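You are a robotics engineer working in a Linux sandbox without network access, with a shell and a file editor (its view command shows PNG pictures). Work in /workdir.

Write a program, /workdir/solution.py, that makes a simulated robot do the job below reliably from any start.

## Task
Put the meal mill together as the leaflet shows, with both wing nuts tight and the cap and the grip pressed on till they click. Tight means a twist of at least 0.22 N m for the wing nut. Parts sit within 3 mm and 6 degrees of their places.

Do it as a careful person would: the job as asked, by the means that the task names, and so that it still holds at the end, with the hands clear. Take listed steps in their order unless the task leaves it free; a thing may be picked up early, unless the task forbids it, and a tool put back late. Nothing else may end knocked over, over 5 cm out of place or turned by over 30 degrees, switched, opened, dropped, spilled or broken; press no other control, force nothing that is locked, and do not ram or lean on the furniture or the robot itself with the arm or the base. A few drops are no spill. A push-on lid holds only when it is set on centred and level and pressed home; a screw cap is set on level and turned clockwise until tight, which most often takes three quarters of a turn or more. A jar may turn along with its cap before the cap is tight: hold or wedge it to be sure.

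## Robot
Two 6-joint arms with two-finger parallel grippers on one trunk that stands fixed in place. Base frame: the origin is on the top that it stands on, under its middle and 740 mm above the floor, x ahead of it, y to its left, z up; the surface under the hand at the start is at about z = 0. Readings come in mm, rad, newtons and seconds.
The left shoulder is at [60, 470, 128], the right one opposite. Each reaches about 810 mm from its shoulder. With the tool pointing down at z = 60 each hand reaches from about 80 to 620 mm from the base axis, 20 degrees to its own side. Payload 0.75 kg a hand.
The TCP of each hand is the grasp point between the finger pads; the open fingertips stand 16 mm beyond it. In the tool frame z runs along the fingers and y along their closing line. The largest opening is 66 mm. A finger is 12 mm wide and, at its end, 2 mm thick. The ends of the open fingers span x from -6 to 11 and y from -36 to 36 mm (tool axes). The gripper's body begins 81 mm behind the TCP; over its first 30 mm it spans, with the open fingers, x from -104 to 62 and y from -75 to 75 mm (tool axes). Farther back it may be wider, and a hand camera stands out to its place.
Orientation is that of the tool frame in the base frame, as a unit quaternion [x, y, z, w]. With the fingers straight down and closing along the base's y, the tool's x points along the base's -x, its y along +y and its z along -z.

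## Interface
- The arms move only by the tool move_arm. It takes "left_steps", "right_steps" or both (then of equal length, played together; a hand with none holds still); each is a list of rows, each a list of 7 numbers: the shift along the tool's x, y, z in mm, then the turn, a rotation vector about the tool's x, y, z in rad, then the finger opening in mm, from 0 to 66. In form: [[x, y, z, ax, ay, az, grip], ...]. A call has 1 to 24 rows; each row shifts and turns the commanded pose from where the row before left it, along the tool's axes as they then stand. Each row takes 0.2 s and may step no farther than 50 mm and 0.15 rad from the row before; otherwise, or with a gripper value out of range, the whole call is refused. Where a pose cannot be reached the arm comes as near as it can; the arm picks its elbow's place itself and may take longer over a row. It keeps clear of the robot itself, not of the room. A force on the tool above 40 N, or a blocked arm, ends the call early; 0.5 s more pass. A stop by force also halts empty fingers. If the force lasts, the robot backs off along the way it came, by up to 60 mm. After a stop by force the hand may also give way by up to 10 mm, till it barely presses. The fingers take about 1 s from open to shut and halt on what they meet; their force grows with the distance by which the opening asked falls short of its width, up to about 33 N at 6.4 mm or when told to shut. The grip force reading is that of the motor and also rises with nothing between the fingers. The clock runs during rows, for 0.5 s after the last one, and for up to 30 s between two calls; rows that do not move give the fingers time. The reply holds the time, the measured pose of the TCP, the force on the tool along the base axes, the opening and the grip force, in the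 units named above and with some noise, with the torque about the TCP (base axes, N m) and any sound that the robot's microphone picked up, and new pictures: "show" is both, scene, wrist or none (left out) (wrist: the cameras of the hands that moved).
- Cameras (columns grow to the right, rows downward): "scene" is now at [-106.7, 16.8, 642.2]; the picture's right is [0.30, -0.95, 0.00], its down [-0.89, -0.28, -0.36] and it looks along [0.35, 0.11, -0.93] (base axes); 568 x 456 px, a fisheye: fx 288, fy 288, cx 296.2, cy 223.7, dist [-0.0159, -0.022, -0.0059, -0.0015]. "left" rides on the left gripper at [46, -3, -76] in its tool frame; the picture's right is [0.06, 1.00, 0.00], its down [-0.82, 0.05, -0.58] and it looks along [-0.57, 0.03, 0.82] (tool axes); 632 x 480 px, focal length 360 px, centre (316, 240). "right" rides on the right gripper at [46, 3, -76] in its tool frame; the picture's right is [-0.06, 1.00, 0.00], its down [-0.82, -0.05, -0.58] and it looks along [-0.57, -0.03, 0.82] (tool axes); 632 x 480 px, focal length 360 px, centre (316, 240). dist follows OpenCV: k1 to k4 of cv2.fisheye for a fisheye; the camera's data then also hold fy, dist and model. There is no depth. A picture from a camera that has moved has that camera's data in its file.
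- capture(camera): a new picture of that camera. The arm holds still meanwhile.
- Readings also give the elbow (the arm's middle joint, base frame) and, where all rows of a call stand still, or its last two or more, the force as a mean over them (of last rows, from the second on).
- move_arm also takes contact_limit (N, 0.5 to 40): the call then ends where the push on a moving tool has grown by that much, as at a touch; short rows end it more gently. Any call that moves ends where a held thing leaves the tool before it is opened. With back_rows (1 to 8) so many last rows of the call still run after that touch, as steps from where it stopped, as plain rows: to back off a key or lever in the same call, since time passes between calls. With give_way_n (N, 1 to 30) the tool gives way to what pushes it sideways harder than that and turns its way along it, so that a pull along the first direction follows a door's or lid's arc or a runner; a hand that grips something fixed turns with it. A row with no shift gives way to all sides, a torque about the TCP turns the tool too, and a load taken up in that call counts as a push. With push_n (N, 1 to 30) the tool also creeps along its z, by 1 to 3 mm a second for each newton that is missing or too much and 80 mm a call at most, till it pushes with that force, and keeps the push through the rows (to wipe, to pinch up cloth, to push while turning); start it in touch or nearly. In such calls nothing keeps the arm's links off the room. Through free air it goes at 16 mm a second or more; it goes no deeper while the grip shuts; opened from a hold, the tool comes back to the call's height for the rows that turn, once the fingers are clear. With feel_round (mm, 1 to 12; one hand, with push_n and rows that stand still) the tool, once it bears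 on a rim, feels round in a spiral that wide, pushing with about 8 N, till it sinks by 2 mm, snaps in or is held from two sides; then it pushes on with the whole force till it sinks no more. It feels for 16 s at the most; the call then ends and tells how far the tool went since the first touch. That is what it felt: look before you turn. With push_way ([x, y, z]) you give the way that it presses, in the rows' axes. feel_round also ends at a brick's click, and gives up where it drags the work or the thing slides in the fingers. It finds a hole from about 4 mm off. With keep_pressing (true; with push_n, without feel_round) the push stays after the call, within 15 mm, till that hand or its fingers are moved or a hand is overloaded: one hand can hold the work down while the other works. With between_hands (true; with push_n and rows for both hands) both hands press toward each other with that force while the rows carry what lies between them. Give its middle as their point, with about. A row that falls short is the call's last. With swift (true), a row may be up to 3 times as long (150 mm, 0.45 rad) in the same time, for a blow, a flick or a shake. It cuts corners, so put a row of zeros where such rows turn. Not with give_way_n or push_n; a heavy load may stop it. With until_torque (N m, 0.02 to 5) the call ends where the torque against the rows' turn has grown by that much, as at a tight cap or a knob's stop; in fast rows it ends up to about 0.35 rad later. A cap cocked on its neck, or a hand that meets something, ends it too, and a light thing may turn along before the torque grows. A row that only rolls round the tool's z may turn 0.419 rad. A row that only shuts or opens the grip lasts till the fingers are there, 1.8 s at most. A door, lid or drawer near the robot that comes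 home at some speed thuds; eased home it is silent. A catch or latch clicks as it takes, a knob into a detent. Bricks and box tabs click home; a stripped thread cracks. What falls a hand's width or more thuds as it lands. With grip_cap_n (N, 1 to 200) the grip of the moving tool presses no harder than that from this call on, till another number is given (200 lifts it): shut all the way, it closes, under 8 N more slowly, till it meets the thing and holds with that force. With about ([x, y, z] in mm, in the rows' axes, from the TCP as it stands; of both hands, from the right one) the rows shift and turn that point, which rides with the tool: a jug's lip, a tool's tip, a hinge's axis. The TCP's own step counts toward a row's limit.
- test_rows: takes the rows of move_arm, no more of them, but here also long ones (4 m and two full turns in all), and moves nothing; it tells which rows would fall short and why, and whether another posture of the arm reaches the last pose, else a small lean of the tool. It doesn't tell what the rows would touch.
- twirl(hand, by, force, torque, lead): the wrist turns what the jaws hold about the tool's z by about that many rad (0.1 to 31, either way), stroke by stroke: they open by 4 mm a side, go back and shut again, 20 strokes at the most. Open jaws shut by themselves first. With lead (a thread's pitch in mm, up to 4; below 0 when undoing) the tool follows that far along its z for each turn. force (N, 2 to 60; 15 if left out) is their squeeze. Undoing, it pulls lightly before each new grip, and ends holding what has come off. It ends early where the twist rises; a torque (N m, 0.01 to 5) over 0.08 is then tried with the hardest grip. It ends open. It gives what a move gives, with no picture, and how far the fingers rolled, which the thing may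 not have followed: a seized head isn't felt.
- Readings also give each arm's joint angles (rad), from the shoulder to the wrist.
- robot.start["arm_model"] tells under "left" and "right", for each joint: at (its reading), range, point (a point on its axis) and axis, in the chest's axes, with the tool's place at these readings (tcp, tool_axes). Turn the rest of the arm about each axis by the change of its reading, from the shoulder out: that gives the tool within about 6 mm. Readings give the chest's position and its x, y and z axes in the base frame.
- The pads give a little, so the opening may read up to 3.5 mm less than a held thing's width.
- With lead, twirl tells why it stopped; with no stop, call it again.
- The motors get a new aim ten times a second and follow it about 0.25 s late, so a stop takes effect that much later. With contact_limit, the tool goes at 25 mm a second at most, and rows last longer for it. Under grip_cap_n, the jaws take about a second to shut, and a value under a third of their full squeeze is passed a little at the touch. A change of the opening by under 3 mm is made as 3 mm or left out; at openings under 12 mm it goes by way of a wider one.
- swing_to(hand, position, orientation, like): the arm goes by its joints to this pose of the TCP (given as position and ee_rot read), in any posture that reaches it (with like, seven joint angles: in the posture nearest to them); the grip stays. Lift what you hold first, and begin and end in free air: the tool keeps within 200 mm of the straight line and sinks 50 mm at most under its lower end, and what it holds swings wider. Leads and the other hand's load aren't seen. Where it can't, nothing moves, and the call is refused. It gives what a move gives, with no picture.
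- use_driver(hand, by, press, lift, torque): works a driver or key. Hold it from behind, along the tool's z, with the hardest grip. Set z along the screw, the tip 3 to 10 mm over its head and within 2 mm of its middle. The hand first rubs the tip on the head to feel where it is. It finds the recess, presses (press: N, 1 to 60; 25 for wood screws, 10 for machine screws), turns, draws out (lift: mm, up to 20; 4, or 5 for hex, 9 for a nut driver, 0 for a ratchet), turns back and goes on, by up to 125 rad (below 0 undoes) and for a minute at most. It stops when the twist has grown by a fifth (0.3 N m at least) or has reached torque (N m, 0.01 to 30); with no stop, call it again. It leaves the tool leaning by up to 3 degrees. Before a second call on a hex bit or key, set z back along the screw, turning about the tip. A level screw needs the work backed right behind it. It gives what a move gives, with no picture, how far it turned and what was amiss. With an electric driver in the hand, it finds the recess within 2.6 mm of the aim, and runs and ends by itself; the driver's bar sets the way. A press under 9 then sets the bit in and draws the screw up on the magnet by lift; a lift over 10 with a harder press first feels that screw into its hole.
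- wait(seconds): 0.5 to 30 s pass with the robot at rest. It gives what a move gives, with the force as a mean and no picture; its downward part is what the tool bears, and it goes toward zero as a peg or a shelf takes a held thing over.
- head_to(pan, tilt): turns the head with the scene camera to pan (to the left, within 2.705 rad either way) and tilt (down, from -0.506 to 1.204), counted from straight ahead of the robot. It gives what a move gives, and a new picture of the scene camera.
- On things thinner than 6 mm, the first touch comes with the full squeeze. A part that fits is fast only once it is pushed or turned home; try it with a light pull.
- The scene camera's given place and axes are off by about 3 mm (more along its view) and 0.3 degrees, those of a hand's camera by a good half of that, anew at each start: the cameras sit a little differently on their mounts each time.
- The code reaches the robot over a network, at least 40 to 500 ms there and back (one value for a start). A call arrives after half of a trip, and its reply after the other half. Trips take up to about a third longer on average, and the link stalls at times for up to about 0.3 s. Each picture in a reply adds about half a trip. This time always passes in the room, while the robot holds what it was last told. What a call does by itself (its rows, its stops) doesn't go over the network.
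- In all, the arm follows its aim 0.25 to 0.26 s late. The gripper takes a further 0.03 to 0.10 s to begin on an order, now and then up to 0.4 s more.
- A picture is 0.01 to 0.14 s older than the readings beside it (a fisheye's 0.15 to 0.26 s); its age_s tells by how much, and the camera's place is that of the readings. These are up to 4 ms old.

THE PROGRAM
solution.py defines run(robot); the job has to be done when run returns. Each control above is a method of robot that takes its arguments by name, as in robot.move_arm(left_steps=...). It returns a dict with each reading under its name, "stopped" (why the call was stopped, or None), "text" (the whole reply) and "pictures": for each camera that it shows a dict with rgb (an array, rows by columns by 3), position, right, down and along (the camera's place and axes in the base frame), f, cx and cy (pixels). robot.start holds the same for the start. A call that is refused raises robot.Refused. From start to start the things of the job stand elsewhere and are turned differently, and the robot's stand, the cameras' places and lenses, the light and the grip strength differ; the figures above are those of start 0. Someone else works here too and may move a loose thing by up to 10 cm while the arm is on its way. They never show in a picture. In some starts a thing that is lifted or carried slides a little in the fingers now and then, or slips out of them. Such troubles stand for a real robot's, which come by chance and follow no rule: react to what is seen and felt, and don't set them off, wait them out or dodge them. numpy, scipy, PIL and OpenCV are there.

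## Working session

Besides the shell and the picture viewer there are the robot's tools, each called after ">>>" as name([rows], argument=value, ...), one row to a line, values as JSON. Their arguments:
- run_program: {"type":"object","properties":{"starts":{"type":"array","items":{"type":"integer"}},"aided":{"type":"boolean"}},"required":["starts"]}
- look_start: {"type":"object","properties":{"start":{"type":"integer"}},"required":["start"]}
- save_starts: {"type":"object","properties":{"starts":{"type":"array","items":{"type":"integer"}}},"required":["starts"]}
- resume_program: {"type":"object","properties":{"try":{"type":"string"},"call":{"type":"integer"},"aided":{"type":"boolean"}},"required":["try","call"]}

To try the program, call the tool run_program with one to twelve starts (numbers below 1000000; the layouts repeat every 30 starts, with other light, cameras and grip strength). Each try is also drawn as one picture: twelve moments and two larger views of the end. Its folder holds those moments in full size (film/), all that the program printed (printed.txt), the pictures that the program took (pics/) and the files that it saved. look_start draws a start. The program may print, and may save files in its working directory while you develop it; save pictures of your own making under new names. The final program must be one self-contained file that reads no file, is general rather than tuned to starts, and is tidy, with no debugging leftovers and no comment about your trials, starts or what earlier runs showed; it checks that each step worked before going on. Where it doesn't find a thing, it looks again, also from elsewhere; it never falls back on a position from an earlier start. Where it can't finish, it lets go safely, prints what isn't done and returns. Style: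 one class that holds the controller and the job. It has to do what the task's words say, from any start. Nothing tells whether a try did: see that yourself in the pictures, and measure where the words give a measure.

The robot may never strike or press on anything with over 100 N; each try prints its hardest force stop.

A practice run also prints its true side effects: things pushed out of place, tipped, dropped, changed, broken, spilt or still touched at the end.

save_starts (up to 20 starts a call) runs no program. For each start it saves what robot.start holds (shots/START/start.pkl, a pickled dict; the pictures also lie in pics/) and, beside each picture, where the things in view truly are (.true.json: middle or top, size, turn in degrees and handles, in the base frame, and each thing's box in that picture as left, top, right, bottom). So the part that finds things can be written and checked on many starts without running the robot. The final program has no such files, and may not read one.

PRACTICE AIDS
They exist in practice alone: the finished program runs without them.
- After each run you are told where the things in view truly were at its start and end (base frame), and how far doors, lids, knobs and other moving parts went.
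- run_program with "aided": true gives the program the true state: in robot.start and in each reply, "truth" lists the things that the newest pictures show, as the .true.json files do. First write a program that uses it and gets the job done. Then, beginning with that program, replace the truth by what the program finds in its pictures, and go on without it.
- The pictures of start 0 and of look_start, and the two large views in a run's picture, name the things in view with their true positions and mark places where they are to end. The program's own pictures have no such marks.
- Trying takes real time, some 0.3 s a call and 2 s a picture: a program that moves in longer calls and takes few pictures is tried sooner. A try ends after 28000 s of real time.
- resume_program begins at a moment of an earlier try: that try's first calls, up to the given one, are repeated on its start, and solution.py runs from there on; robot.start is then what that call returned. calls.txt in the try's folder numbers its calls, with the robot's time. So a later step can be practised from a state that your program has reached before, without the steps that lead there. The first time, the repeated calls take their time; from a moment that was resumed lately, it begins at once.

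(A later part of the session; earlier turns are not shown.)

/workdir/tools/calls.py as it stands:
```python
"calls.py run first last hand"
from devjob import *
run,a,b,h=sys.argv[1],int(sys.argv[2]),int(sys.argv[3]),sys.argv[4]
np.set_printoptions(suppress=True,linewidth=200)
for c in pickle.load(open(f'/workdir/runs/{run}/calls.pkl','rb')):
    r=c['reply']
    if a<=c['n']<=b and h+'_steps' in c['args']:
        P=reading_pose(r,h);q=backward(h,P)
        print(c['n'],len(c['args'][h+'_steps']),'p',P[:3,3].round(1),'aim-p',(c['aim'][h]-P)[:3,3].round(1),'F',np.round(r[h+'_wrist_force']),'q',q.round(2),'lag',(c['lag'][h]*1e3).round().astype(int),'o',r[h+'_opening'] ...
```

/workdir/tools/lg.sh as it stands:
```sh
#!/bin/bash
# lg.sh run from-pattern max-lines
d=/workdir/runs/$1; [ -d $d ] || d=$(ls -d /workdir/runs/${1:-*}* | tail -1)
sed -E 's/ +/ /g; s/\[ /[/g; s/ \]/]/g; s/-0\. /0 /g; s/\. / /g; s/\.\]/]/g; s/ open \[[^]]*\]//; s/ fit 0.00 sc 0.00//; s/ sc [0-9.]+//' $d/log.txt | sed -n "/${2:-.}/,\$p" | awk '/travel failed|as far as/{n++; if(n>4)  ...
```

```bash
cd /workdir; W=170 tools/lg.sh 033_start22 "STAGE 10" 400 | grep -v -E "settled|views|hold moved" | head -90; echo ======; W=170 tools/lg.sh 033_start19 "STAGE 10" 400 | grep -v -E "settled|views|hold moved" | head -90
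```

```text
STAGE 10 wing nut
 584 inspect wing nut d=[0.6 0.7 -0.1] r=[0 0 1.1] fit 0.67 [582, 584]
 plan wing nut left pitch 47 final True moves 1 drop 0 to [0 0 -0] 0.3s
 587 pre-grasp d=[0.5 -0.6 -1] r=[0 0 -0.3] fit 0.75 [587]
 589 grasp d=[0.5 0.5 -0.4] r=[0 -0.1 0] 
 592 in hand d=[1 -1.1 -1.4] r=[-0.8 -0.2 0.8] fit 0.87 [592]
 603 sighted d=[0.5 -2.3 4.5] r=[-1 0.3 -0.8] fit 0.59 [597, 600, 603]
 607 gate 5/0 short 4.0 d=[1 -1.6 -1.5] r=[-0.6 -0.1 0.2] fit 0.65 
 610 gate 5/1 short 0.4 d=[0.7 -2.3 -5.1] r=[-0.3 0.2 -0.2] fit 0.64 
 616 let go d=[-0.2 0.2 -2.7] r=[-0.7 0 -1.1] fit 0.73 [613, 616]
 TRUE mill shaft [340 170 150] y0 t0 ; wing nut [340 244 213] y-1 t0
 623 over lean 0 miss 0.3 d=[0 0 -0.6] r=[-0.2 -0.1 0.1] [620]
 624 wings d=[0.1 0.2 1.6] r=[0.3 0.1 0.1] fit 0.81 [624]
 628 stroke -0.63..2.70 twist 0.10 [] turns 0.41 d=[-1.6 -0.9 -3.4] r=[0.4 0.5 -0.3] 
 TRUE wing nut [340 244 212] y-157 t0
 631 wings d=[0.2 -0.2 -0.1] r=[0.4 0.8 173.3] fit 0.88 [631]
 637 stroke -1.06..2.70 twist 0.13 [] turns 0.91 d=[-1.2 -1.1 -2.3] r=[0.1 0.6 -0.1] 
 TRUE wing nut [340 244 212] y22 t0
 640 wings d=[0.2 -0.2 -0.2] r=[0.8 0.9 172.2] fit 0.82 [640]
 646 stroke -1.03..2.70 twist 0.11 [] turns 1.41 d=[-1.2 -1 -0.6] r=[0.2 0.4 -0.1] 
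 TRUE wing nut [340 244 211] y-157 t0
 649 wings d=[0.4 -0.2 -0.3] r=[0.9 0.8 173.6] fit 0.81 [649]
 655 stroke -1.06..2.69 twist 0.08 [] turns 1.91 d=[-1.9 -1.2 -0] r=[0.1 0.3 -0.3] 
 TRUE wing nut [340 244 210] y24 t0
 658 wings d=[0 -0.3 -0.2] r=[0.5 0.9 174.1] fit 0.83 [658]
 664 stroke -1.08..2.70 twist 0.07 [] turns 2.41 d=[-1.1 -0.5 -0.3] r=[0 0.2 -0.1] 
 TRUE wing nut [340 244 210] y-155 t0
 667 wings d=[0.1 -0.2 -0.4] r=[0.5 -0.3 -5.2] fit 0.82 [667]
 673 stroke -1.08..2.69 twist 0.13 [] turns 2.91 d=[-1.6 -0.9 0.3] r=[-0.1 0.4 -0.1] 
 TRUE wing nut [340 244 209] y25 t0
 676 wings d=[0.3 -0.4 -0.4] r=[0.4 1 175.1] fit 0.79 [676]
 682 stroke -1.09..2.69 twist 0.09 [] turns 3.41 d=[-1.7 -0.7 0.1] r=[-0.1 0.4 -0.1] 
 TRUE wing nut [340 244 209] y-155 t0
 685 wings d=[0.2 -0.1 -0.2] r=[0.3 -0.1 -4.8] fit 0.81 [685]
 691 stroke -1.10..2.69 twist 0.08 [] turns 3.91 d=[-1.4 -0.4 0.4] r=[0 0.3 -0.1] 
 TRUE wing nut [340 244 208] y27 t0
 694 wings d=[0.7 -0.3 -0.3] r=[0.3 -0.2 -3.6] fit 0.83 [694]
 700 stroke -1.12..2.69 twist 0.11 [] turns 4.41 d=[-1.5 -0.5 0.6] r=[0 0.3 -0.1] 
 TRUE wing nut [340 244 207] y-154 t0
 703 wings d=[0.8 -0.3 -0.8] r=[0.4 1 175.7] fit 0.84 [703]
 709 stroke -1.11..2.69 twist 0.11 [] turns 4.91 d=[-1.9 -0.6 0.6] r=[0 0.3 -0.1] 
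 TRUE wing nut [340 244 207] y26 t0
 712 wings d=[0.5 -0.2 -1.2] r=[0.2 0.1 -4.5] fit 0.78 [712]
 718 stroke -1.10..2.70 twist 0.12 [] turns 5.41 d=[-1 -0.3 0.6] r=[0 0.3 -0] 
 TRUE wing nut [340 244 206] y-154 t0
 721 wings d=[0.8 -0.1 -1.1] r=[0.6 0.9 176.2] fit 0.81 [721]
 726 stroke -1.11..1.87 twist 0.13 [] turns 5.78 d=[-2.2 -1.8 0.7] r=[-0.1 0.4 -0.3] 
 TRUE wing nut [340 244 206] y79 t0
 731 nut -0.8 over its bottom d=[0 0 0] r=[0 0 0] fit 0.74 [731]
 TRUE bridge [339 169 190] y-90 t0 ; wing nut [340 244 206] y79 t0
 tight True most 36.12831551628262
CHECKPOINT 11 call 731 real 2009 (robot 1745) clock 1576
STAGE 11 wing nut
 735 inspect wing nut d=[1.4 -0.9 -0.2] r=[0 0 1.6] fit 0.74 [733, 735]
 plan wing nut left pitch 84 final True moves 1 drop 0 to [0 0 0] 0.3s
 739 pre-grasp d=[0.8 -0.7 0.1] r=[0 0 0.1] fit 0.59 [739]
 741 grasp d=[-0.9 -0.3 0.3] r=[-0.1 0 0.1] 
 744 in hand d=[0.3 0.4 -2.4] r=[-0.1 0.2 -0.2] fit 0.72 [744]
 754 sighted d=[-1 -0.9 4.4] r=[0.1 -0.3 0.7] fit 0.55 [749, 752, 754]
 759 gate 5/0 short 4.2 d=[-0.1 -0.6 -1.3] r=[-0.1 -0.5 0.1] fit 0.75 
 762 gate 5/1 short -1.1 d=[0 -1.2 -6.6] r=[0.3 -0.1 -0.5] fit 0.84 
 767 let go d=[0 -0.2 -1.8] r=[-0.2 0.1 -1] fit 0.84 [765, 767]
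 TRUE mill shaft [340 170 150] y0 t0 ; wing nut [340 244 206] y79 t0 ; wing nut [340 96 213] y89 t0
 775 over lean 0 miss 2.7 d=[1.3 -2.3 -4.5] r=[0.1 0.1 -0.1] [772]
 TRUE bridge [339 169 190] y-90 t0 ; wing nut [340 244 206] y79 t0 ; wing nut [340 96 213] y89 t0
 tight False most inf
 782 over lean 0 miss 3.2 d=[2.5 -2.1 -4.1] r=[0.1 0.1 -0.1] [779]
 TRUE bridge [339 169 190] y-90 t0 ; wing nut [340 244 206] y79 t0 ; wing nut [340 96 213] y89 t0
 tight False most inf
 789 over lean 0 miss 3.4 d=[2.7 -2.1 -3.9] r=[0.1 0.1 -0.1] [786]
 TRUE bridge [339 169 190] y-90 t0 ; wing nut [340 244 206] y79 t0 ; wing nut [340 96 213] y89 t0
 tight False most inf
FAILED 11 wing nut a wing nut does not get tight
CHECKPOINT 12 call 791 real 2175 (robot 1882) clock 1709
STAGE 12 setting ring
 796 inspect setting ring d=[-1.6 0.3 0] r=[0 0 -0.1] fit 0.80 [793, 796]
 plan setting ring left pitch 0 final True moves 1 drop 0 to [0 0 0] 0.2s
 800 pre-grasp d=[0.9 -0.4 -0.6] r=[0 0 0.1] fit 0.77 [800]
 802 grasp d=[-1.1 0 0.6] r=[0.1 0 0] 
 805 in hand d=[-0.4 0 -1.2] r=[-0.8 0.6 -0.5] fit 0.82 [805]
 814 sighted d=[-1.4 -2.7 3.2] r=[-0.6 0.9 0.1] fit 0.79 [809, 812, 814]
 823 gate 41/0 short -3.7 d=[1.9 -0.9 -12.7] r=[0.2 0.1 0.3] fit 0.83 
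 829 gate 11/0 short -2.0 d=[1 0 -13.5] r=[0.1 -0.1 0.4] fit 0.79 
 834 let go d=[0.2 0.9 -1.3] r=[0.1 -0.4 -3] fit 0.76 [832, 834]
 TRUE mill shaft [340 170 150] y0 t0 ; setting ring [340 170 214] y-111 t0
CHECKPOINT 13 call 834 real 2291 (robot 1988) clock 1789
STAGE 13 crank
 839 inspect crank d=[-0.8 0 -0.3] r=[0 0 -0.1] fit 0.51 [837, 839]
 plan crank left pitch 0 final True moves 1 drop 0 to [0 0 0] 0.4s
 843 pre-grasp d=[1.2 0 -0.3] r=[-0.1 0 -0.2] fit 0.51 [843]
======
STAGE 10 wing nut
 837 inspect wing nut d=[2.4 1.6 -0.2] r=[0 0 0.5] fit 0.85 [834, 837]
 plan wing nut left pitch 45 final False moves 2 drop 0 to [370 96 8] 4.0s
 842 pre-grasp d=[-0.8 -0.6 -0.6] r=[0.1 0 -0.3] fit 0.73 [842]
 844 grasp d=[-0.6 1.3 -0.5] r=[0.1 0.2 -0.2] 
 847 in hand d=[-0.3 1.5 -3.7] r=[-15.7 -1.6 -0.4] fit 0.95 [847]
 852 set down d=[-0.6 -1.3 -0.5] r=[-0.2 -0.2 0] fit 0.94 [850]
 858 inspect wing nut d=[1.2 0.8 -0.2] r=[0 0 -1.8] fit 0.85 [856, 858]
 plan wing nut left pitch -40 final True moves 1 drop 0 to [0 0 0] 2.5s
 864 pre-grasp d=[1.5 -1 -0.2] r=[0 0 0.7] fit 0.86 [864]
 866 grasp d=[0.1 -0.5 -0.7] r=[-0.4 -0.3 0.3] 
 869 in hand d=[1.3 -0.8 -0.2] r=[-0.1 -0.8 -0.9] fit 0.93 [869]
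 880 sighted d=[0.4 0.4 7.6] r=[-0.2 -0.4 0.4] fit 0.60 [874, 877, 880]
 888 gate 5/0 short 3.3 d=[-0.6 -0.2 -2.2] r=[-0.2 -0.1 -0.2] fit 0.89 
 891 gate 5/1 short 0.7 d=[-1.7 -0.4 -4.8] r=[0.1 -0.2 -0.4] fit 0.91 
 896 let go d=[-0.1 -0.4 -1.6] r=[-0.1 -0.3 -9.9] fit 0.86 [894, 896]
 TRUE mill shaft [340 -130 150] y4 t0 ; wing nut [340 -56 213] y50 t0
 905 over lean 0 miss 0.6 d=[0.3 -0.5 -0.1] r=[-0.6 0.1 -0] [901]
 906 wings d=[-0.2 -0.3 -0.5] r=[0 0.1 -0.2] fit 0.83 [906]
 910 stroke 0.06..2.68 twist 0.15 [] turns 0.30 d=[-2.2 -1.5 3.2] r=[0.1 -0.2 0.1] 
 TRUE wing nut [340 -56 213] y-57 t0
 913 wings d=[1.9 -0.8 0] r=[-0.1 0.3 1] fit 0.86 [913]
 919 stroke -1.21..2.69 twist 0.13 [] turns 0.80 d=[-0.1 -1 3.2] r=[0.2 -0.3 -0] 
 TRUE wing nut [340 -56 212] y117 t0
 922 wings d=[1.9 -0.6 0.3] r=[-0.4 -0.3 174.7] fit 0.82 [922]
 928 stroke -1.10..2.68 twist 0.12 [] turns 1.30 d=[-0.1 -1.9 2.2] r=[-0.4 0.1 -0.1] 
 TRUE wing nut [340 -56 211] y-60 t0
 931 wings d=[1.8 -0.6 -0.3] r=[-0.1 0.4 -2.2] fit 0.84 [931]
 937 stroke -1.15..2.68 twist 0.14 [] turns 1.80 d=[-0.8 -0.8 -1.3] r=[-0.5 0.4 0] 
 TRUE wing nut [340 -56 211] y118 t0
 940 wings d=[1.8 -0.6 0.1] r=[-0.3 -0.1 175.7] fit 0.86 [940]
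 946 stroke -1.12..2.68 twist 0.09 [] turns 2.30 d=[0.1 -0.9 0.4] r=[-0.1 0.2 -0.1] 
 TRUE wing nut [340 -56 210] y-64 t0
 949 wings d=[2 -0.9 -0] r=[-0.3 -0.2 174] fit 0.87 [949]
 955 stroke -1.09..2.68 twist 0.11 [] turns 2.80 d=[-0.8 1 -1.4] r=[0.1 0.2 0.1] 
 TRUE wing nut [340 -56 209] y115 t0
 958 wings d=[1.8 -0.6 -0.2] r=[-0.4 -0.3 172.9] fit 0.86 [958]
 964 stroke -1.06..2.68 twist 0.16 [] turns 3.30 d=[-0.8 -0.9 0.1] r=[-0.2 0.1 0] 
 TRUE wing nut [340 -56 209] y-60 t0
 967 wings d=[1.8 -0.8 -0.4] r=[-0.3 0.3 -2.3] fit 0.85 [967]
 973 stroke -1.15..2.68 twist 0.11 [] turns 3.80 d=[-1 -1.1 -0.1] r=[-0.4 0.4 0] 
 TRUE wing nut [340 -56 208] y120 t0
 976 wings d=[1.8 -1 -0.3] r=[-0.3 0.3 -2] fit 0.85 [976]
 982 stroke -1.15..2.68 twist 0.18 [] turns 4.30 d=[0.3 -0.8 -0.5] r=[-0.4 0.7 -0.1] 
 TRUE wing nut [340 -56 208] y-63 t0
 985 wings d=[1.8 -0.7 0] r=[-0.3 -0.2 174.6] fit 0.88 [985]
 991 stroke -1.10..2.68 twist 0.10 [] turns 4.80 d=[-0.7 -2 -1.7] r=[-0.7 0.4 -0.1] 
 TRUE wing nut [340 -56 207] y122 t0
 994 wings d=[1.8 -0.6 0.6] r=[-0.2 0.4 -0] fit 0.85 [994]
 1000 stroke -1.19..2.69 twist 0.12 [] turns 5.30 d=[-0.9 -1.3 1.5] r=[-0.2 0 0] 
 TRUE wing nut [340 -56 206] y-61 t0
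 1003 wings d=[1.9 -0.6 -0.2] r=[-0.3 0.4 -2.3] fit 0.85 [1003]
 1009 stroke -1.14..2.55 twist 0.14 [] turns 5.78 d=[0.6 -1.9 -2.2] r=[-0.4 0.1 -0.1] 
 TRUE wing nut [340 -56 206] y126 t0
 1014 nut -2.0 over its bottom d=[0 0 -0] r=[0 0 -0] fit 0.83 [1014]
 TRUE bridge [340 -129 190] y-90 t0 ; wing nut [340 -56 206] y126 t0
 tight True most 36.12831551628262
CHECKPOINT 11 call 1014 real 2827 (robot 2518) clock 2272
STAGE 11 wing nut
 1022 inspect wing nut d=[-1.9 -2.4 -0.1] r=[0 0 2.1] fit 0.87 [1019, 1022]
 plan wing nut left pitch 84 final True moves 1 drop 0 to [0 0 0] 0.3s
 1025 pre-grasp d=[-0.1 -0.2 -0.5] r=[0 0 -0.2] fit 0.79 [1025]
 1030 grasp d=[-0.6 1.4 -2.8] r=[0.2 0.1 0.1] 
 1031 bad width 0.0 d=[0 0 -0] r=[0 0 -0] fit 0.79 
 1037 inspect wing nut d=[-18.3 5.2 0.5] r=[25 49.1 -169.3] fit 0.87 [1035, 1037]
 plan wing nut left pitch 74 final True moves 1 drop 0 to [0 0 0] 0.3s
 1040 pre-grasp d=[-1 0.5 -0.2] r=[0 0 0.1] fit 0.75 [1040]
 1043 grasp d=[0 -1.3 -1.8] r=[-0.2 0 -0.2] 
 1046 in hand d=[0.5 -0.1 -1.7] r=[0.6 0.3 0.7] fit 0.79 [1046]
 [1048 move_arm] stopped in row 24 (left hand): the held thing left the tool; the commanded pose is now the measured one heard: thud
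 RECOVER wing nut
 SEARCH wing nut False
 got [] missing ['wing nut']
 SEARCH wing nut True
 got [('wing nut', array([608., -532., 8]), 0.14)] missing []
 1103 inspect wing nut NO wing nut d=[0 0 0] r=[0 0 0] fit 0.30 [1101, 1103]
 SEARCH wing nut False
 got [('wing nut', array([558., -643., 8]), 0.21)] missing []
 1113 inspect wing nut NO wing nut d=[0 0 0] r=[0 0 -0] fit 0.13 [1111, 1113]
 SEARCH wing nut True
 got [] missing ['wing nut']
 recovered False
 CHECK PAN
 1151 let go d=[-0.4 1.9 0.1] r=[0 0 0.1] fit 0.89 [1151]
 TRUE meal pan [322 -128 25] y-90 t0
 SEARCH wing nut False
 got [] missing ['wing nut']
 SEARCH wing nut True
 got [] missing ['wing nut']
 SEARCH wing nut False
```

View /workdir/runs/033_start11/film.png

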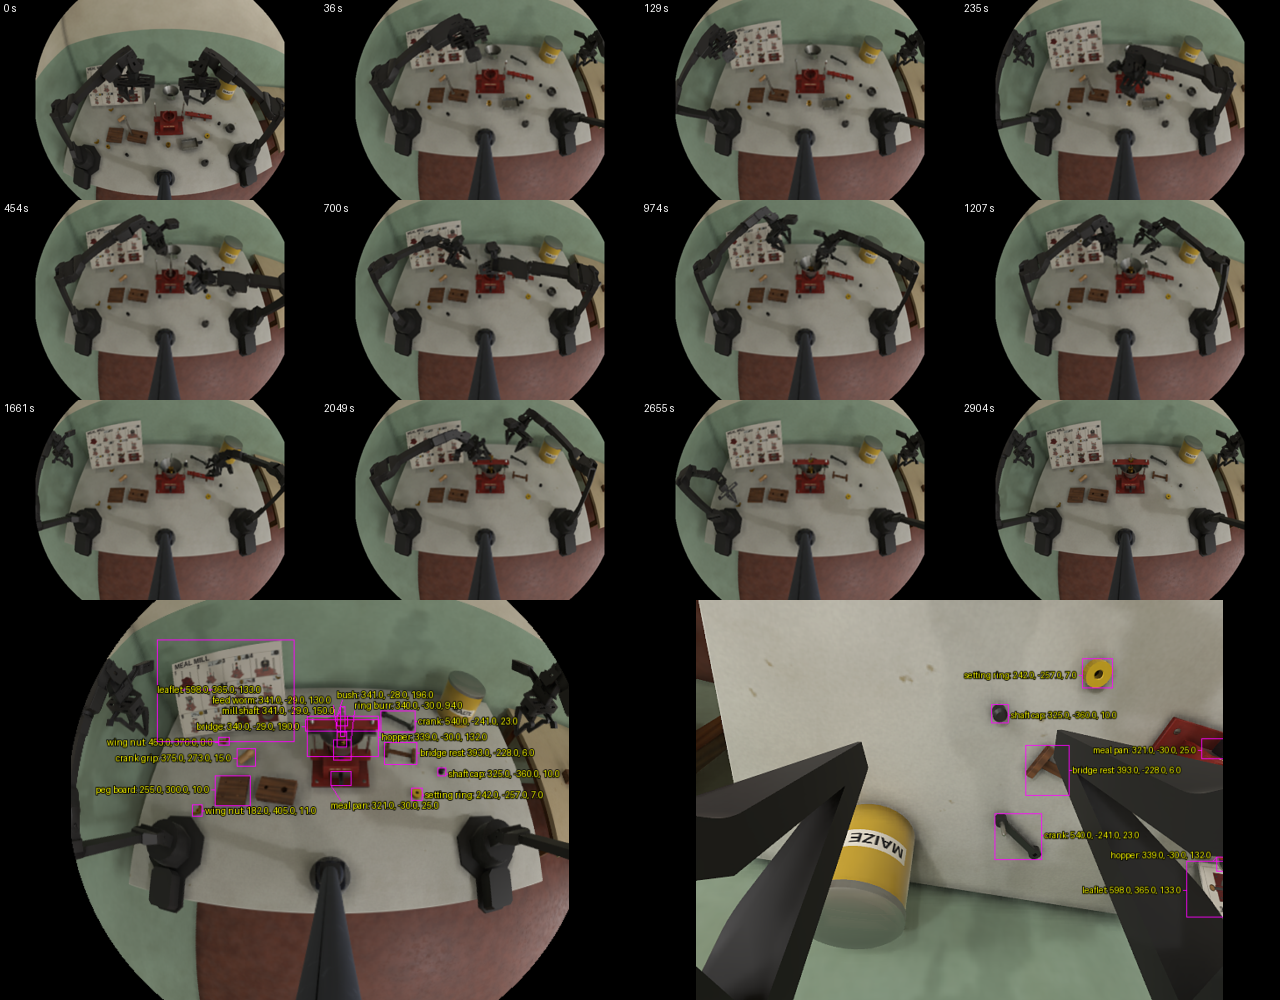

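```bash
cd /workdir; export OMP_NUM_THREADS=1 OPENBLAS_NUM_THREADS=1; cat tools/hist.py; python tools/hist.py 033_start11 "wing nut" 0.5 4 | head -40; python tools/calls.py 033_start11 1176 1190 left | cut -c1-260; cat tools/ck.py
```

```text
"hist.py run name : when the true pose of a thing changed"
import sys,glob,pickle,numpy as np
sys.path[:0]=['/workdir/tools']
import devjob
for d in sorted(glob.glob('/workdir/runs/%s*'%sys.argv[1])):
    last=None;out=[]
    for f in sorted(glob.glob(d+'/v/*.pkl')):
        v=pickle.load(open(f,'rb'));T=v.get('truth')
        if isinstance(T,dict): T=T['things']
        for t in T or []:
            if t['name']==sys.argv[2]:
                c=(*np.round(t['centre']).astype(int).tolist(),int(t['yaw']),int(t['tilt']))
                if last is None or np.abs(np.subtract(c,last)).max()>float(sys.argv[3]): out.append('%d%s:%s'%(v['n'],v['tag'][:4],c));last=c
    print(d[-11:],' '.join(out[-int(sys.argv[4]) if len(sys.argv)>4 else 0:]).replace(', ',','))
033_start11 1415wing:(182,405,11,144,0) 1415wing:(453,376,8,109,90) 1419wing:(182,405,11,144,0) 1419wing:(453,376,8,109,90)
1176 5 p [221.1 439.3  65.8] aim-p [4.2 4.  4.2] F [-5. -2. -0.] q [-0.27 -0.01  2.39  0.38  1.44  0.4 ] lag [ -4 -10  -6   3  -3  -4] o 51.7 
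1177 3 p [212.3 429.8  49.6] aim-p [14.7 11.4 17.9] F [1. 2. 2.] q [-0.25  0.01  2.45  0.4   1.37  0.4 ] lag [-3 -7 -9  1 -1  3] o 51.7 
1179 4 p [201.4 418.6  32.1] aim-p [10.8  9.4 16.5] F [1. 1. 3.] q [-0.21  0.04  2.51  0.43  1.28  0.38] lag [ 2 -6 -6  1 -2  3] o 51.7 
1180 3 p [201.4 418.3  31.6] aim-p [ 0.6 -0.9  0.8] F [1. 1. 3.] q [-0.21  0.04  2.51  0.43  1.27  0.39] lag [  4  -6 -10  -1   4   3] o 51.7 
1181 7 p [201.4 417.7  30.9] aim-p [-4.7 -5.9 -6.4] F [2. 1. 3.] q [-0.21  0.05  2.51  0.43  1.28  0.38] lag [  4  -6 -10  -1   4   3] o 51.7 
1182 7 p [201.3 418.5  31.9] aim-p [-4.6 -6.7 -7.4] F [1. 1. 3.] q [-0.21  0.03  2.51  0.43  1.27  0.39] lag [ 18   0  10   9 -24  -3] o 51.7 
1183 2 p [200.7 418.4  32.2] aim-p [ -8.5 -10.  -12.7] F [2. 1. 0.] q [-0.21  0.03  2.51  0.43  1.27  0.39] lag [ 18   0  10   9 -24  -3] o 0.0 
1184 2 p [200.6 418.4  32.2] aim-p [ -8.4 -10.  -12.7] F [0. 1. 1.] q [-0.21  0.03  2.51  0.43  1.27  0.39] lag [ 18   0  10   9 -24  -3] o 47.1 
1185 5 p [224.5 441.2  69.8] aim-p [-32.3 -32.8 -50.3] F [ 0. -1. -4.] q [-0.27 -0.02  2.38  0.37  1.45  0.43] lag [ 18   0  10   9 -24  -3] o 47.1 
1188 19 p [207.  422.2  75.2] aim-p [14.8 13.2 -9.7] F [-2. -1.  0.] q [-0.13 -0.09  2.42  0.34  1.46  0.36] lag [ 15  12  15  15 -15 -15] o 66.1 STOP
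from devjob import *
from plan_test import Fake,pitch_of
def from_ck(run,ck):
    d=glob.glob('/workdir/runs/%s'%run)[0];s=int(d.split('start')[-1].split('_')[0])
    r=pickle.load(open(f'/workdir/shots/{s%30}/start.pkl','rb'));a=Assembler(Fake(r))
    vars(a).update(load(f'{d}/ck_{ck}.pkl')['state']);return a
```

```bash
cd /workdir; for r in runs/033_start*; do echo == $r; grep -n -E "left the tool|slipped|bad width|out of reach|blocked|travel failed|NONE" $r/log.txt | cut -c1-170 | head -24; done
```

```text
== runs/033_start0
56:   [216 move_arm] stopped in row 6 (right hand): the held thing left the tool; the commanded pose is now the measured one 
290:   [810 move_arm] None left hand out of reach, approached as far as the arm can: row 3 (row 3: the arm would meet the robot's body; short by 5.0 mm and 0.0 rad)
291:   [811 move_arm] None left hand out of reach, approached as far as the arm can: row 1 (row 1: the arm would meet the robot's body; short by 7.0 mm and 0.0 rad)
292:   [813 move_arm] None left hand out of reach, approached as far as the arm can: row 1 (row 1: the arm would meet the robot's body; short by 7.0 mm and 0.035 rad)
294:   814 bad width 0.0          d=[ 0. -0.  0.] r=[-0.  0. -0.] fit 0.72 sc 0.74 open [0.0, 65.6] 
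363:   [1018 move_arm] stopped in row 3 (right hand): the held thing left the tool; the commanded pose is now the measured one 
== runs/033_start10
9:   [87 move_arm] stopped in row 3 (left hand): the held thing left the tool; the commanded pose is now the measured one 
189:   [575 move_arm] None left hand out of reach, approached as far as the arm can: row 3 (row 3: the arm would meet the robot's body; short by 9.0 mm and 0.0 rad)
191:   [577 move_arm] None left hand out of reach, approached as far as the arm can: row 2 (row 2: the arm would meet the robot's body; short by 3.0 mm and 0.0 rad)
192:   [578 move_arm] None left hand out of reach, approached as far as the arm can: row 8 (row 8: the arm would meet the robot's body; short by 3.0 mm and 0.0 rad)
193:   [580 move_arm] None left hand out of reach, approached as far as the arm can: row 1 (row 1: the arm would meet the robot's body; short by 29.0 mm and 0.07 rad)
195:   581 bad width 0.0          d=[ 0.  0. -0.] r=[-0. -0.  0.] fit 0.72 sc 0.70 open [0.0, 66.0] 
196:   [586 move_arm] None left hand out of reach, approached as far as the arm can: row 12 (row 12: the arm would meet the robot's body; short by 3.0 mm and 0.087 rad)
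197:  travel failed left [-0.3  -0.48  2.49  0.08  1.44  0.16]
200:   [598 move_arm] None left hand out of reach, approached as far as the arm can: row 1 (row 1: the arm would meet the robot's body; short by 5.0 mm and 0.017 rad)
202:   [600 move_arm] None left hand out of reach, approached as far as the arm can: row 2 (row 2: the arm would meet the robot's body; short by 3.0 mm and 0.0 rad)
203:   [601 move_arm] None left hand out of reach, approached as far as the arm can: row 9 (row 9: the arm would meet the robot's body; short by 4.0 mm and 0.0 rad)
204:   [603 move_arm] None left hand out of reach, approached as far as the arm can: row 1 (row 1: the arm would meet the robot's body; short by 40.0 mm and 0.052 rad)
206:   604 bad width 0.0          d=[ 0.  0. -0.] r=[-0. -0. -0.] fit 0.54 sc 0.60 open [0.0, 66.0] 
207:   [609 move_arm] None left hand out of reach, approached as far as the arm can: row 15 (row 15: the arm would meet the robot's body; short by 6.0 mm and 0.087 rad)
208:  travel failed left [-0.25 -0.47  2.49  0.01  1.45 -0.03]
209:   [611 move_arm] None left hand out of reach, approached as far as the arm can: row 2 (row 2: the arm would meet the robot's body; short by 2.0 mm and 0.07 rad)
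210:  travel failed left [-0.3  -0.47  2.49  0.08  1.44  0.16]
211:   [613 move_arm] None left hand out of reach, approached as far as the arm can: row 1 (row 1: the arm would meet the robot's body; short by 4.0 mm and 0.105 rad)
212:  travel failed left [-0.19 -0.48  2.5  -0.06  1.44 -0.22]
215:   [626 move_arm] None left hand out of reach, approached as far as the arm can: row 2 (row 2: the arm would meet the robot's body; short by 7.0 mm and 0.0 rad)
217:   [628 move_arm] None left hand out of reach, approached as far as the arm can: row 3 (row 3: the arm would meet the robot's body; short by 6.0 mm and 0.0 rad)
218:   [629 move_arm] None left hand out of reach, approached as far as the arm can: row 12 (row 12: the arm would meet the robot's body; short by 3.0 mm and 0.0 rad)
219:   [631 move_arm] None left hand out of reach, approached as far as the arm can: row 3 (row 3: the arm would meet the robot's body; short by 4.0 mm and 0.0 rad)
221:   632 bad width 0.0          d=[-0.  0. -0.] r=[ 0.  0. -0.] fit 0.80 sc 0.78 open [0.0, 66.0] 
== runs/033_start11
251:   [745 move_arm] stopped in row 6 (right hand): the held thing left the tool; the commanded pose is now the measured one 
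281:   [823 move_arm] stopped in row 8 (left hand): the held thing left the tool; the commanded pose is now the measured one heard: thud
394:   [1137 move_arm] stopped in row 6 (left hand): the held thing left the tool; the commanded pose is now the measured one 
404:   [1180 move_arm] None left hand out of reach, approached as far as the arm can: row 2 (row 2: the arm would meet the robot's body; short by 3.0 mm and 0.0 rad)
406:  1183 bad width 0.0          d=[-0. -0.  0.] r=[-0.  0. -0.] fit 0.81 sc 0.78 open [0.0, 65.7] 
407:   [1188 move_arm] stopped in row 6 (left hand): the arm was blocked (arm near the robot's body); the commanded pose is now the measured one 
408:  travel failed left [ 0.44 -0.54  2.49  0.08  1.54  0.22]
412:   [1210 move_arm] None left hand out of reach, approached as far as the arm can: row 1 (row 1: the arm would meet the robot's body; short by 3.0 mm and 0.0 rad)
414:  1213 bad width 0.0          d=[-0.  0.  0.] r=[ 0. -0. -0.] fit 0.74 sc 0.75 open [0.0, 65.7] 
415:   [1218 move_arm] stopped in row 7 (left hand): the arm was blocked (arm near the robot's body); the commanded pose is now the measured one 
416:  travel failed left [ 0.45 -0.54  2.49  0.08  1.54  0.23]
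420:   [1240 move_arm] None left hand out of reach, approached as far as the arm can: row 2 (row 2: the arm would meet the robot's body; short by 3.0 mm and 0.0 rad)
422:  1243 bad width 0.0          d=[ 0. -0.  0.] r=[-0. -0. -0.] fit 0.79 sc 0.78 open [0.0, 65.7] 
423:   [1248 move_arm] stopped in row 7 (left hand): the arm was blocked (arm near the robot's body); the commanded pose is now the measured one 
424:  travel failed left [ 0.45 -0.54  2.49  0.08  1.54  0.23]
428:   [1271 move_arm] None left hand out of reach, approached as far as the arm can: row 4 (row 4: the arm would meet the robot's body; short by 3.0 mm and 0.0 rad)
430:  1274 bad width 0.0          d=[0. 0. 0.] r=[0. 0. 0.] fit 0.74 sc 0.75 open [0.0, 65.7] 
431:   [1279 move_arm] stopped in row 7 (left hand): the arm was blocked (arm near the robot's body); the commanded pose is now the measured one 
432:  travel failed left [ 0.45 -0.54  2.49  0.08  1.54  0.23]
436:   [1298 move_arm] None left hand out of reach, approached as far as the arm can: row 1 (row 1: the arm would meet the robot's body; short by 3.0 mm and 0.0 rad)
438:  1301 bad width 0.0          d=[ 0. -0.  0.] r=[ 0. -0. -0.] fit 0.71 sc 0.74 open [0.0, 65.7] 
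439:   [1308 move_arm] stopped in row 11 (left hand): the arm was blocked (arm near the robot's body); the commanded pose is now the measured one 
440:  travel failed left [ 0.41 -0.34  2.38  0.09  1.62  0.18]
441:   [1317 move_arm] None left hand out of reach, approached as far as the arm can: row 3 (row 3: the arm would meet the robot's body; short by 2.0 mm and 0.07 rad)
== runs/033_start13
331:   [920 move_arm] None right hand out of reach, approached as far as the arm can: row 1 (row 1: the arm is stretched; short by 4.0 mm and 0.0 rad)
332:  travel failed right [ 1.04  0.62  0.58 -0.02  1.74  0.01]
342:   [942 move_arm] stopped in row 3 (right hand): the held thing left the tool; the commanded pose is now the measured one 
374:   [1038 move_arm] stopped in row 3 (right hand): the held thing left the tool; the commanded pose is now the measured one 
384:   [1076 move_arm] stopped in row 1 (left hand): the held thing left the tool; the commanded pose is now the measured one 
388:   [1092 move_arm] stopped in row 3 (left hand): the held thing left the tool; the commanded pose is now the measured one 
== runs/033_start14
327:   939 bad width 24.2         d=[-0.  0.  0.] r=[0. 0. 0.] fit 0.70 sc 0.72 open [24.2, 66.0] 
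332:   952 bad width 9.5          d=[ 0.  0. -0.] r=[0. 0. 0.] fit 0.53 sc 0.60 open [9.5, 66.0] 
337:   965 bad width 24.2         d=[-0. -0. -0.] r=[0. 0. 0.] fit 0.68 sc 0.72 open [24.2, 66.0] 
343:   [989 move_arm] stopped in row 1 (left hand): the held thing left the tool; the commanded pose is now the measured one heard: thud
344:  travel failed right [ 0.39  0.03  1.77  0.84  1.3  -1.68]
383:  1083 bad width 0.0          d=[0. 0. 0.] r=[0. 0. 0.] fit 0.65 sc 0.69 open [66.0, 0.0] 
385:  plan wing nut NONE 0.3s
396:  1125 bad width 0.0          d=[-0.  0. -0.] r=[-0. -0.  0.] fit 0.74 sc 0.75 open [66.0, 0.0] 
448:   [1286 move_arm] stopped in row 3 (right hand): the held thing left the tool; the commanded pose is now the measured one 
462:   [1332 move_arm] stopped in row 3 (left hand): the held thing left the tool; the commanded pose is now the measured one 
== runs/033_start16
10:   [89 move_arm] stopped in row 5 (right hand): the held thing left the tool; the commanded pose is now the measured one 
349:   [969 move_arm] stopped in row 3 (right hand): the held thing left the tool; the commanded pose is now the measured one 
365:   [1031 move_arm] stopped in row 3 (left hand): the held thing left the tool; the commanded pose is now the measured one 
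== runs/033_start17
91:   [307 move_arm] None left hand out of reach, approached as far as the arm can: row 8 (row 8: the arm can't take that pose from this posture; short by 15.0 mm and 0.0
92:  travel failed left [ 1.51  0.8   1.16  0.71  0.29 -0.9 ]
353:   [999 move_arm] stopped in row 1 (left hand): the held thing left the tool; the commanded pose is now the measured one heard: thud
== runs/033_start19
50:   [206 move_arm] None right hand out of reach, approached as far as the arm can: row 2 (row 2: the arm would meet the robot's body; short by 4.0 mm and 0.0 rad)
52:   [210 move_arm] stopped in row 4 (right hand): the held thing left the tool; the commanded pose is now the measured one 
60:   [250 move_arm] None right hand out of reach, approached as far as the arm can: row 23 (row 23: the arm would meet the robot's body; short by 1.0 mm and 0.14 rad)
61:  travel failed right [ 1.06  0.01  2.51 -0.54  1.38  2.7 ]
64:   [266 move_arm] None right hand out of reach, approached as far as the arm can: row 24 (row 24: the arm would meet the robot's body; short by 2.0 mm and 0.087 rad)
65:  travel failed right [-0.89  0.    2.5   0.52  1.38 -2.78]
69:   [308 move_arm] None right hand out of reach, approached as far as the arm can: row 2 (row 2: the arm would meet the robot's body; short by 7.0 mm and 0.0 rad)
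70:   [309 move_arm] None right hand out of reach, approached as far as the arm can: row 6 (row 6: the arm would meet the robot's body; short by 4.0 mm and 0.0 rad)
71:   [311 move_arm] None right hand out of reach, approached as far as the arm can: row 2 (row 2: the arm would meet the robot's body; short by 7.0 mm and 0.0 rad)
73:   312 bad width 0.0          d=[-0. -0.  0.] r=[ 0.  0. -0.] fit 0.58 sc 0.64 open [65.9, 0.0] 
76:   [326 move_arm] None right hand out of reach, approached as far as the arm can: row 23 (row 23: the arm would meet the robot's body; short by 1.0 mm and 0.105 rad)
77:  travel failed right [ 1.06  0.08  2.49 -0.54  1.41  2.75]
78:   [335 move_arm] None right hand out of reach, approached as far as the arm can: row 11 (row 11: the arm would meet the robot's body; short by 6.0 mm and 0.087 rad)
79:  travel failed right [-0.23 -0.54  2.59  0.36  1.19  1.15]
80:   [340 move_arm] None right hand out of reach, approached as far as the arm can: row 2 (row 2: the arm would meet the robot's body; short by 3.0 mm and 0.052 rad)
81:  travel failed right [ 0.23 -0.23  2.4  -0.15  1.48 -0.28]
82:   [342 move_arm] None right hand out of reach, approached as far as the arm can: row 10 (row 10: joint 6 at its end (1 is at the shoulder); short by 4.0 mm and 0.122 
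83:  travel failed right [ 0.04 -0.21  2.37  0.01  1.49 -0.  ]
240:   [754 move_arm] stopped in row 6 (right hand): the held thing left the tool; the commanded pose is now the measured one 
341:  1031 bad width 0.0          d=[ 0.  0. -0.] r=[ 0.  0. -0.] fit 0.79 sc 0.77 open [0.0, 65.6] 
347:   [1048 move_arm] stopped in row 24 (left hand): the held thing left the tool; the commanded pose is now the measured one heard: thud
== runs/033_start21
50:   [195 move_arm] None right hand out of reach, approached as far as the arm can: row 22 (row 22: the arm would meet the robot's body; short by 5.0 mm and 0.035 rad)
51:  travel failed right [-0.81 -0.29  2.45 -0.1   1.48  0.01]
52:   [199 move_arm] None right hand out of reach, approached as far as the arm can: row 1 (row 1: the arm would meet the robot's body; short by 4.0 mm and 0.035 rad)
53:  travel failed right [-0.92 -0.29  2.45 -0.02  1.48  0.14]
54:   [201 move_arm] None right hand out of reach, approached as far as the arm can: row 1 (row 1: the arm would meet the robot's body; short by 4.0 mm and 0.122 rad)
55:  travel failed right [-1.02 -0.3   2.46  0.06  1.46  0.27]
56:   [202 move_arm] None right hand out of reach, approached as far as the arm can: row 1 (row 1: the arm would meet the robot's body; short by 4.0 mm and 0.122 rad)
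57:  travel failed right [ 0.1  -0.49  1.69  0.    1.94 -0.2 ]
58:   [224 move_arm] None right hand out of reach, approached as far as the arm can: row 1 (row 1: the arm would meet the robot's body; short by 36.0 mm and 0.14 rad)
59:  travel failed right [-0.39 -0.2   2.16 -0.17  1.36  2.8 ]
60:   [226 move_arm] None right hand out of reach, approached as far as the arm can: row 1 (row 1: the arm would meet the robot's body; short by 8.0 mm and 0.14 rad)
61:  travel failed right [-1.73 -0.38  2.32  0.06  1.36 -2.53]
64:   [239 move_arm] None right hand out of reach, approached as far as the arm can: row 15 (row 15: the arm would meet the robot's body; short by 8.0 mm and 0.0 rad)
65:  travel failed right [ 0.05  0.01  2.47 -0.52  1.44  2.84]
67:  plan cone burr NONE 15.1s
114:   [425 move_arm] None right hand out of reach, approached as far as the arm can: row 5 (row 5: the arm would meet the robot's body; short by 6.0 mm and 0.0 rad)
115:  travel failed right [ 2.4   0.03  2.52 -0.61  1.42  2.81]
119:   [446 move_arm] None right hand out of reach, approached as far as the arm can: row 2 (row 2: the arm would meet the robot's body; short by 4.0 mm and 0.0 rad)
120:   [448 move_arm] None right hand out of reach, approached as far as the arm can: row 1 (row 1: the arm would meet the robot's body; short by 3.0 mm and 0.017 rad)
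122:   449 bad width 9.5          d=[ 0. -0.  0.] r=[-0. -0.  0.] fit 0.80 sc 0.76 open [66.1, 9.5] 
414:   [1202 move_arm] stopped in row 3 (right hand): the held thing left the tool; the commanded pose is now the measured one 
426:   [1246 move_arm] stopped in row 3 (right hand): the held thing left the tool; the commanded pose is now the measured one 
== runs/033_start22
341:   [885 move_arm] stopped in row 6 (left hand): the held thing left the tool; the commanded pose is now the measured one 
```

```bash
cd /workdir; cat src/a_geo.py | sed -n 150,262p; cat src/b_models.py
```

```text
def reading_pose(reply, hand):
    pose = shift(*reply[hand + '_position'])
    pose[:3, :3] = Rotation.from_quat(reply[hand + '_ee_rot']).as_matrix()
    return pose


# ---------------------------------------------------------------------------- meshes
# A loft is a stack of closed rings of points, an array of rings by points by 3.


def circle(radius, z, count=24):
    angle = np.arange(count) * 2 * pi / count
    radius *= 1 + (pi / count) ** 2 / 3
    return np.c_[radius * np.cos(angle), radius * np.sin(angle), np.full(count, float(z))]


def square(width, z, count=24):
    ring = circle(1.0, z, count)
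    ring[:, :2] *= width / 2 / abs(ring[:, :2]).max(1, keepdims=True)
    return ring


def lathe(*profile, count=24):
    """A turned shape, from (radius, z) pairs or ready rings, going out, up and in again."""
    return np.array([circle(*ring, count) if len(ring) == 2 else ring for ring in profile])


def capped(*rings):
    ends = [np.broadcast_to(ring.mean(0), ring.shape) for ring in (rings[0], rings[-1])]
    return np.array([ends[0], *rings, ends[1]])


def rectangle(x0, x1, y0, y1, z):
    return np.array([(x0, y0, z), (x1, y0, z), (x1, y1, z), (x0, y1, z)], float)


def prism(corners, z0, z1):
    return capped(*(np.c_[corners, np.full(len(corners), float(z))] for z in (z0, z1)))


def box(x0, x1, y0, y1, z0, z1):
    return capped(rectangle(x0, x1, y0, y1, z0), rectangle(x0, x1, y0, y1, z1))


def octagon(x0, x1, y0, y1, z, cut):
    return np.array([(x0 + cut, y0, z), (x1 - cut, y0, z), (x1, y0 + cut, z), (x1, y1 - cut, z),
                     (x1 - cut, y1, z), (x0 + cut, y1, z), (x0, y1 - cut, z), (x0, y0 + cut, z)], float)


def soft_box(x0, x1, y0, y1, z0, z1, cut):
    """A box with rounded edges."""
    return capped(*(octagon(x0 + inset, x1 - inset, y0 + inset, y1 - inset, z, cut - 0.6 * inset)
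                    for inset, z in ((cut, z0), (0, z0 + cut), (0, z1 - cut), (cut, z1))))


def mouth(ring, x=0.0, y=0.0):
    """The rim of a hole in an upward face."""
    top = ring + (x, y, 0.01)
    return np.array([top - (0, 0, 0.2), top, np.broadcast_to(top.mean(0), top.shape)])


def both_ways(*lofts):
    return [placed(rz(angle), loft) for loft in lofts for angle in (0, pi)]


def solid(*lofts):
    """The mesh of some lofts: corners, triangles, and edges with their two faces' normals."""
    corners, triangles, edges, normals, start = [], [], [], [], 0
    for loft in lofts:
        index = start + np.arange(loft[..., 0].size).reshape(loft.shape[:2])
        beside, next_point = np.roll(index, -1, 1), np.roll(loft, -1, 1)
        faces = unit(np.cross(next_point[1:] - loft[:-1], loft[1:] - next_point[:-1]))
        triangles += [np.dstack([index[:-1], beside[:-1], beside[1:]]),
                      np.dstack([index[:-1], beside[1:], index[1:]])]
        edges += [np.dstack([index[:-1], index[1:]]), np.dstack([index[1:-1], beside[1:-1]])]
        normals += [np.stack([np.roll(faces, 1, 1), faces], 2), np.stack([faces[:-1], faces[1:]], 2)]
        if np.allclose(loft[0], loft[-1]):
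            edges.append(np.c_[index[0], beside[0]])
            normals.append(np.stack([faces[-1], faces[0]], 1))
        corners.append(loft.reshape(-1, 3))
        start += index.size
    corners = np.concatenate(corners)
    triangles = np.concatenate([t.reshape(-1, 3) for t in triangles])
    edges = np.concatenate([e.reshape(-1, 2) for e in edges])
    normals = np.concatenate([n.reshape(-1, 2, 3) for n in normals])
    a, b, c = corners[triangles.T]
    flatness = (normals[:, 0] * normals[:, 1]).sum(1)
    keep = ((norm(corners[edges[:, 0]] - corners[edges[:, 1]], axis=1) > 1e-6)
            & (flatness < 0.99999) & (norm(normals, axis=2).min(1) > 0.5))
    return Record(corners=corners, triangles=triangles[norm(np.cross(b - a, c - a), axis=1) > 1e-6],
                  edges=edges[keep], normals=normals[keep], sharp=flatness[keep] < 0.65)


def joined(things):
    """Some things as one, with the pose of the first."""
    parts = [(inv(things[0].pose) @ thing.pose, thing.kind.mesh) for thing in things]
    starts = np.cumsum([0] + [len(mesh.corners) for _, mesh in parts])
    columns = zip(*((placed(pose, mesh.corners), mesh.triangles + start, mesh.edges + start,
                     mesh.normals @ pose[:3, :3].T, mesh.sharp) for (pose, mesh), start in zip(parts, starts)))
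    mesh = Record(**dict(zip(('corners', 'triangles', 'edges', 'normals', 'sharp'), map(np.concatenate, columns))))
    return Record(kind=Record(mesh=mesh, paint=None, colour=None), pose=things[0].pose)


def cloud_of(mesh, spacing=4.0):
    """Points spread evenly over a mesh."""
    points = []
    for triangle in mesh.corners[mesh.triangles]:
        count = int(norm(triangle - triangle[[1, 2, 0]], axis=1).max() / spacing) + 1
        u, v = np.array(np.triu_indices(count + 1)) / count
        points.append(np.c_[u, v - u, 1 - v] @ triangle)
    points = np.concatenate(points)
    return points[np.unique(np.round(points / spacing), axis=0, return_index=True)[1]]


# -------------------------------------------------------------------------- the hand

FINGER = ((-30, -15.2, 18.1, 2.8, 19.6), (16, -1.3, 8.5, -0.4, 1.3))      # z, x from, to, y from, to
PINCH = shift(3, 0, 9)
FINGER_ROOT = ((-75, -24, 24, 4, 24), (-44, -27, 27, 3, 24), (-30, -18, 19, 2.8, 20))
HAND_BOXES = ((-22, 22, -76, 76, -108, -75), (20, 66, -13, 13, -92, -66), (-105, -25, -28, 28, -138, -91),
              (-33, 33, -32, 32, -235, -81))


def finger_loft(sections, opening, side=1, grow=0.0):
    return capped(*(rectangle(x0 - grow, x1 + grow,
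                              *sorted(side * (opening / 2 + y) for y in (y0 - grow, y1 + grow)),
                              z + grow * (z > 0)) for z, x0, x1, y0, y1 in sections))


def fingers(opening, grow=0.0, sections=FINGER_ROOT[:2] + FINGER):
    return [finger_loft(sections, opening, side, grow) for side in (-1, 1)]


def planes_of(lofts):
    """The bounding planes of each loft's convex hull, as one padded array."""
    planes = [np.unique(ConvexHull(loft.reshape(-1, 3)).equations.round(6), axis=0) for loft in lofts]
    return np.array([np.resize(p, (max(map(len, planes)), 4)) for p in planes], np.float32)


HAND_BODY = [box(*size) for size in HAND_BOXES]
BODY_PLANES = planes_of(HAND_BODY)
FINGER_PLANES = planes_of([finger_loft(FINGER, 0), finger_loft(FINGER_ROOT, 0)])
HAND_CLOUD = cloud_of(solid(*HAND_BODY, *fingers(FULL_OPENING)), 10)
HAND_CORNERS = np.unique(np.concatenate([loft[1:-1].reshape(-1, 3) for loft in (*HAND_BODY, *fingers(1.0))]), axis=0)


def within(points, low, high):
    """The points that lie inside a box."""
    (x, y, z), low, high = points.T, np.float32(low), np.float32(high)
    return points.take(np.flatnonzero((x > low[0]) & (x < high[0]) & (y > low[1]) & (y < high[1])
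                                      & (z > low[2]) & (z < high[2])), axis=0)


def gap(points, planes):
    """The least distance, or somewhat less, of any of the points from any of the hulls."""
    if not len(points):
        return np.inf
    flat = planes.reshape(-1, 4)
    return float((flat[:, :3] @ points.T + flat[:, 3:]).reshape(*planes.shape[:2], -1).max(1).min())


def rod(start, end, radius):
    """The loft of a rod of the robot."""
    axis = unit(np.subtract(end, start))
    u = unit(np.cross(axis, (0.3, 0.5, 0.8)))
    ring = circle(radius, 0, int(radius / 2))[:, :2] @ [u, np.cross(axis, u)]
    return np.linspace(start, end, int(norm(np.subtract(end, start)) / 14) + 2)[:, None] + ring


FEET = solid(rod((-10, 0, -10), (-70, 0, 680), 42), lathe((58, 0), (58, 60), (0, 60)),
             *(lathe((112, 0), (112, 14), (72, 16), (72, 85), (60, 90), (60, 165), (0, 165)) + shoulder * (1, 1, 0)
               for shoulder in SHOULDER.values()))
FEET_CLOUD = cloud_of(FEET, 10)
```

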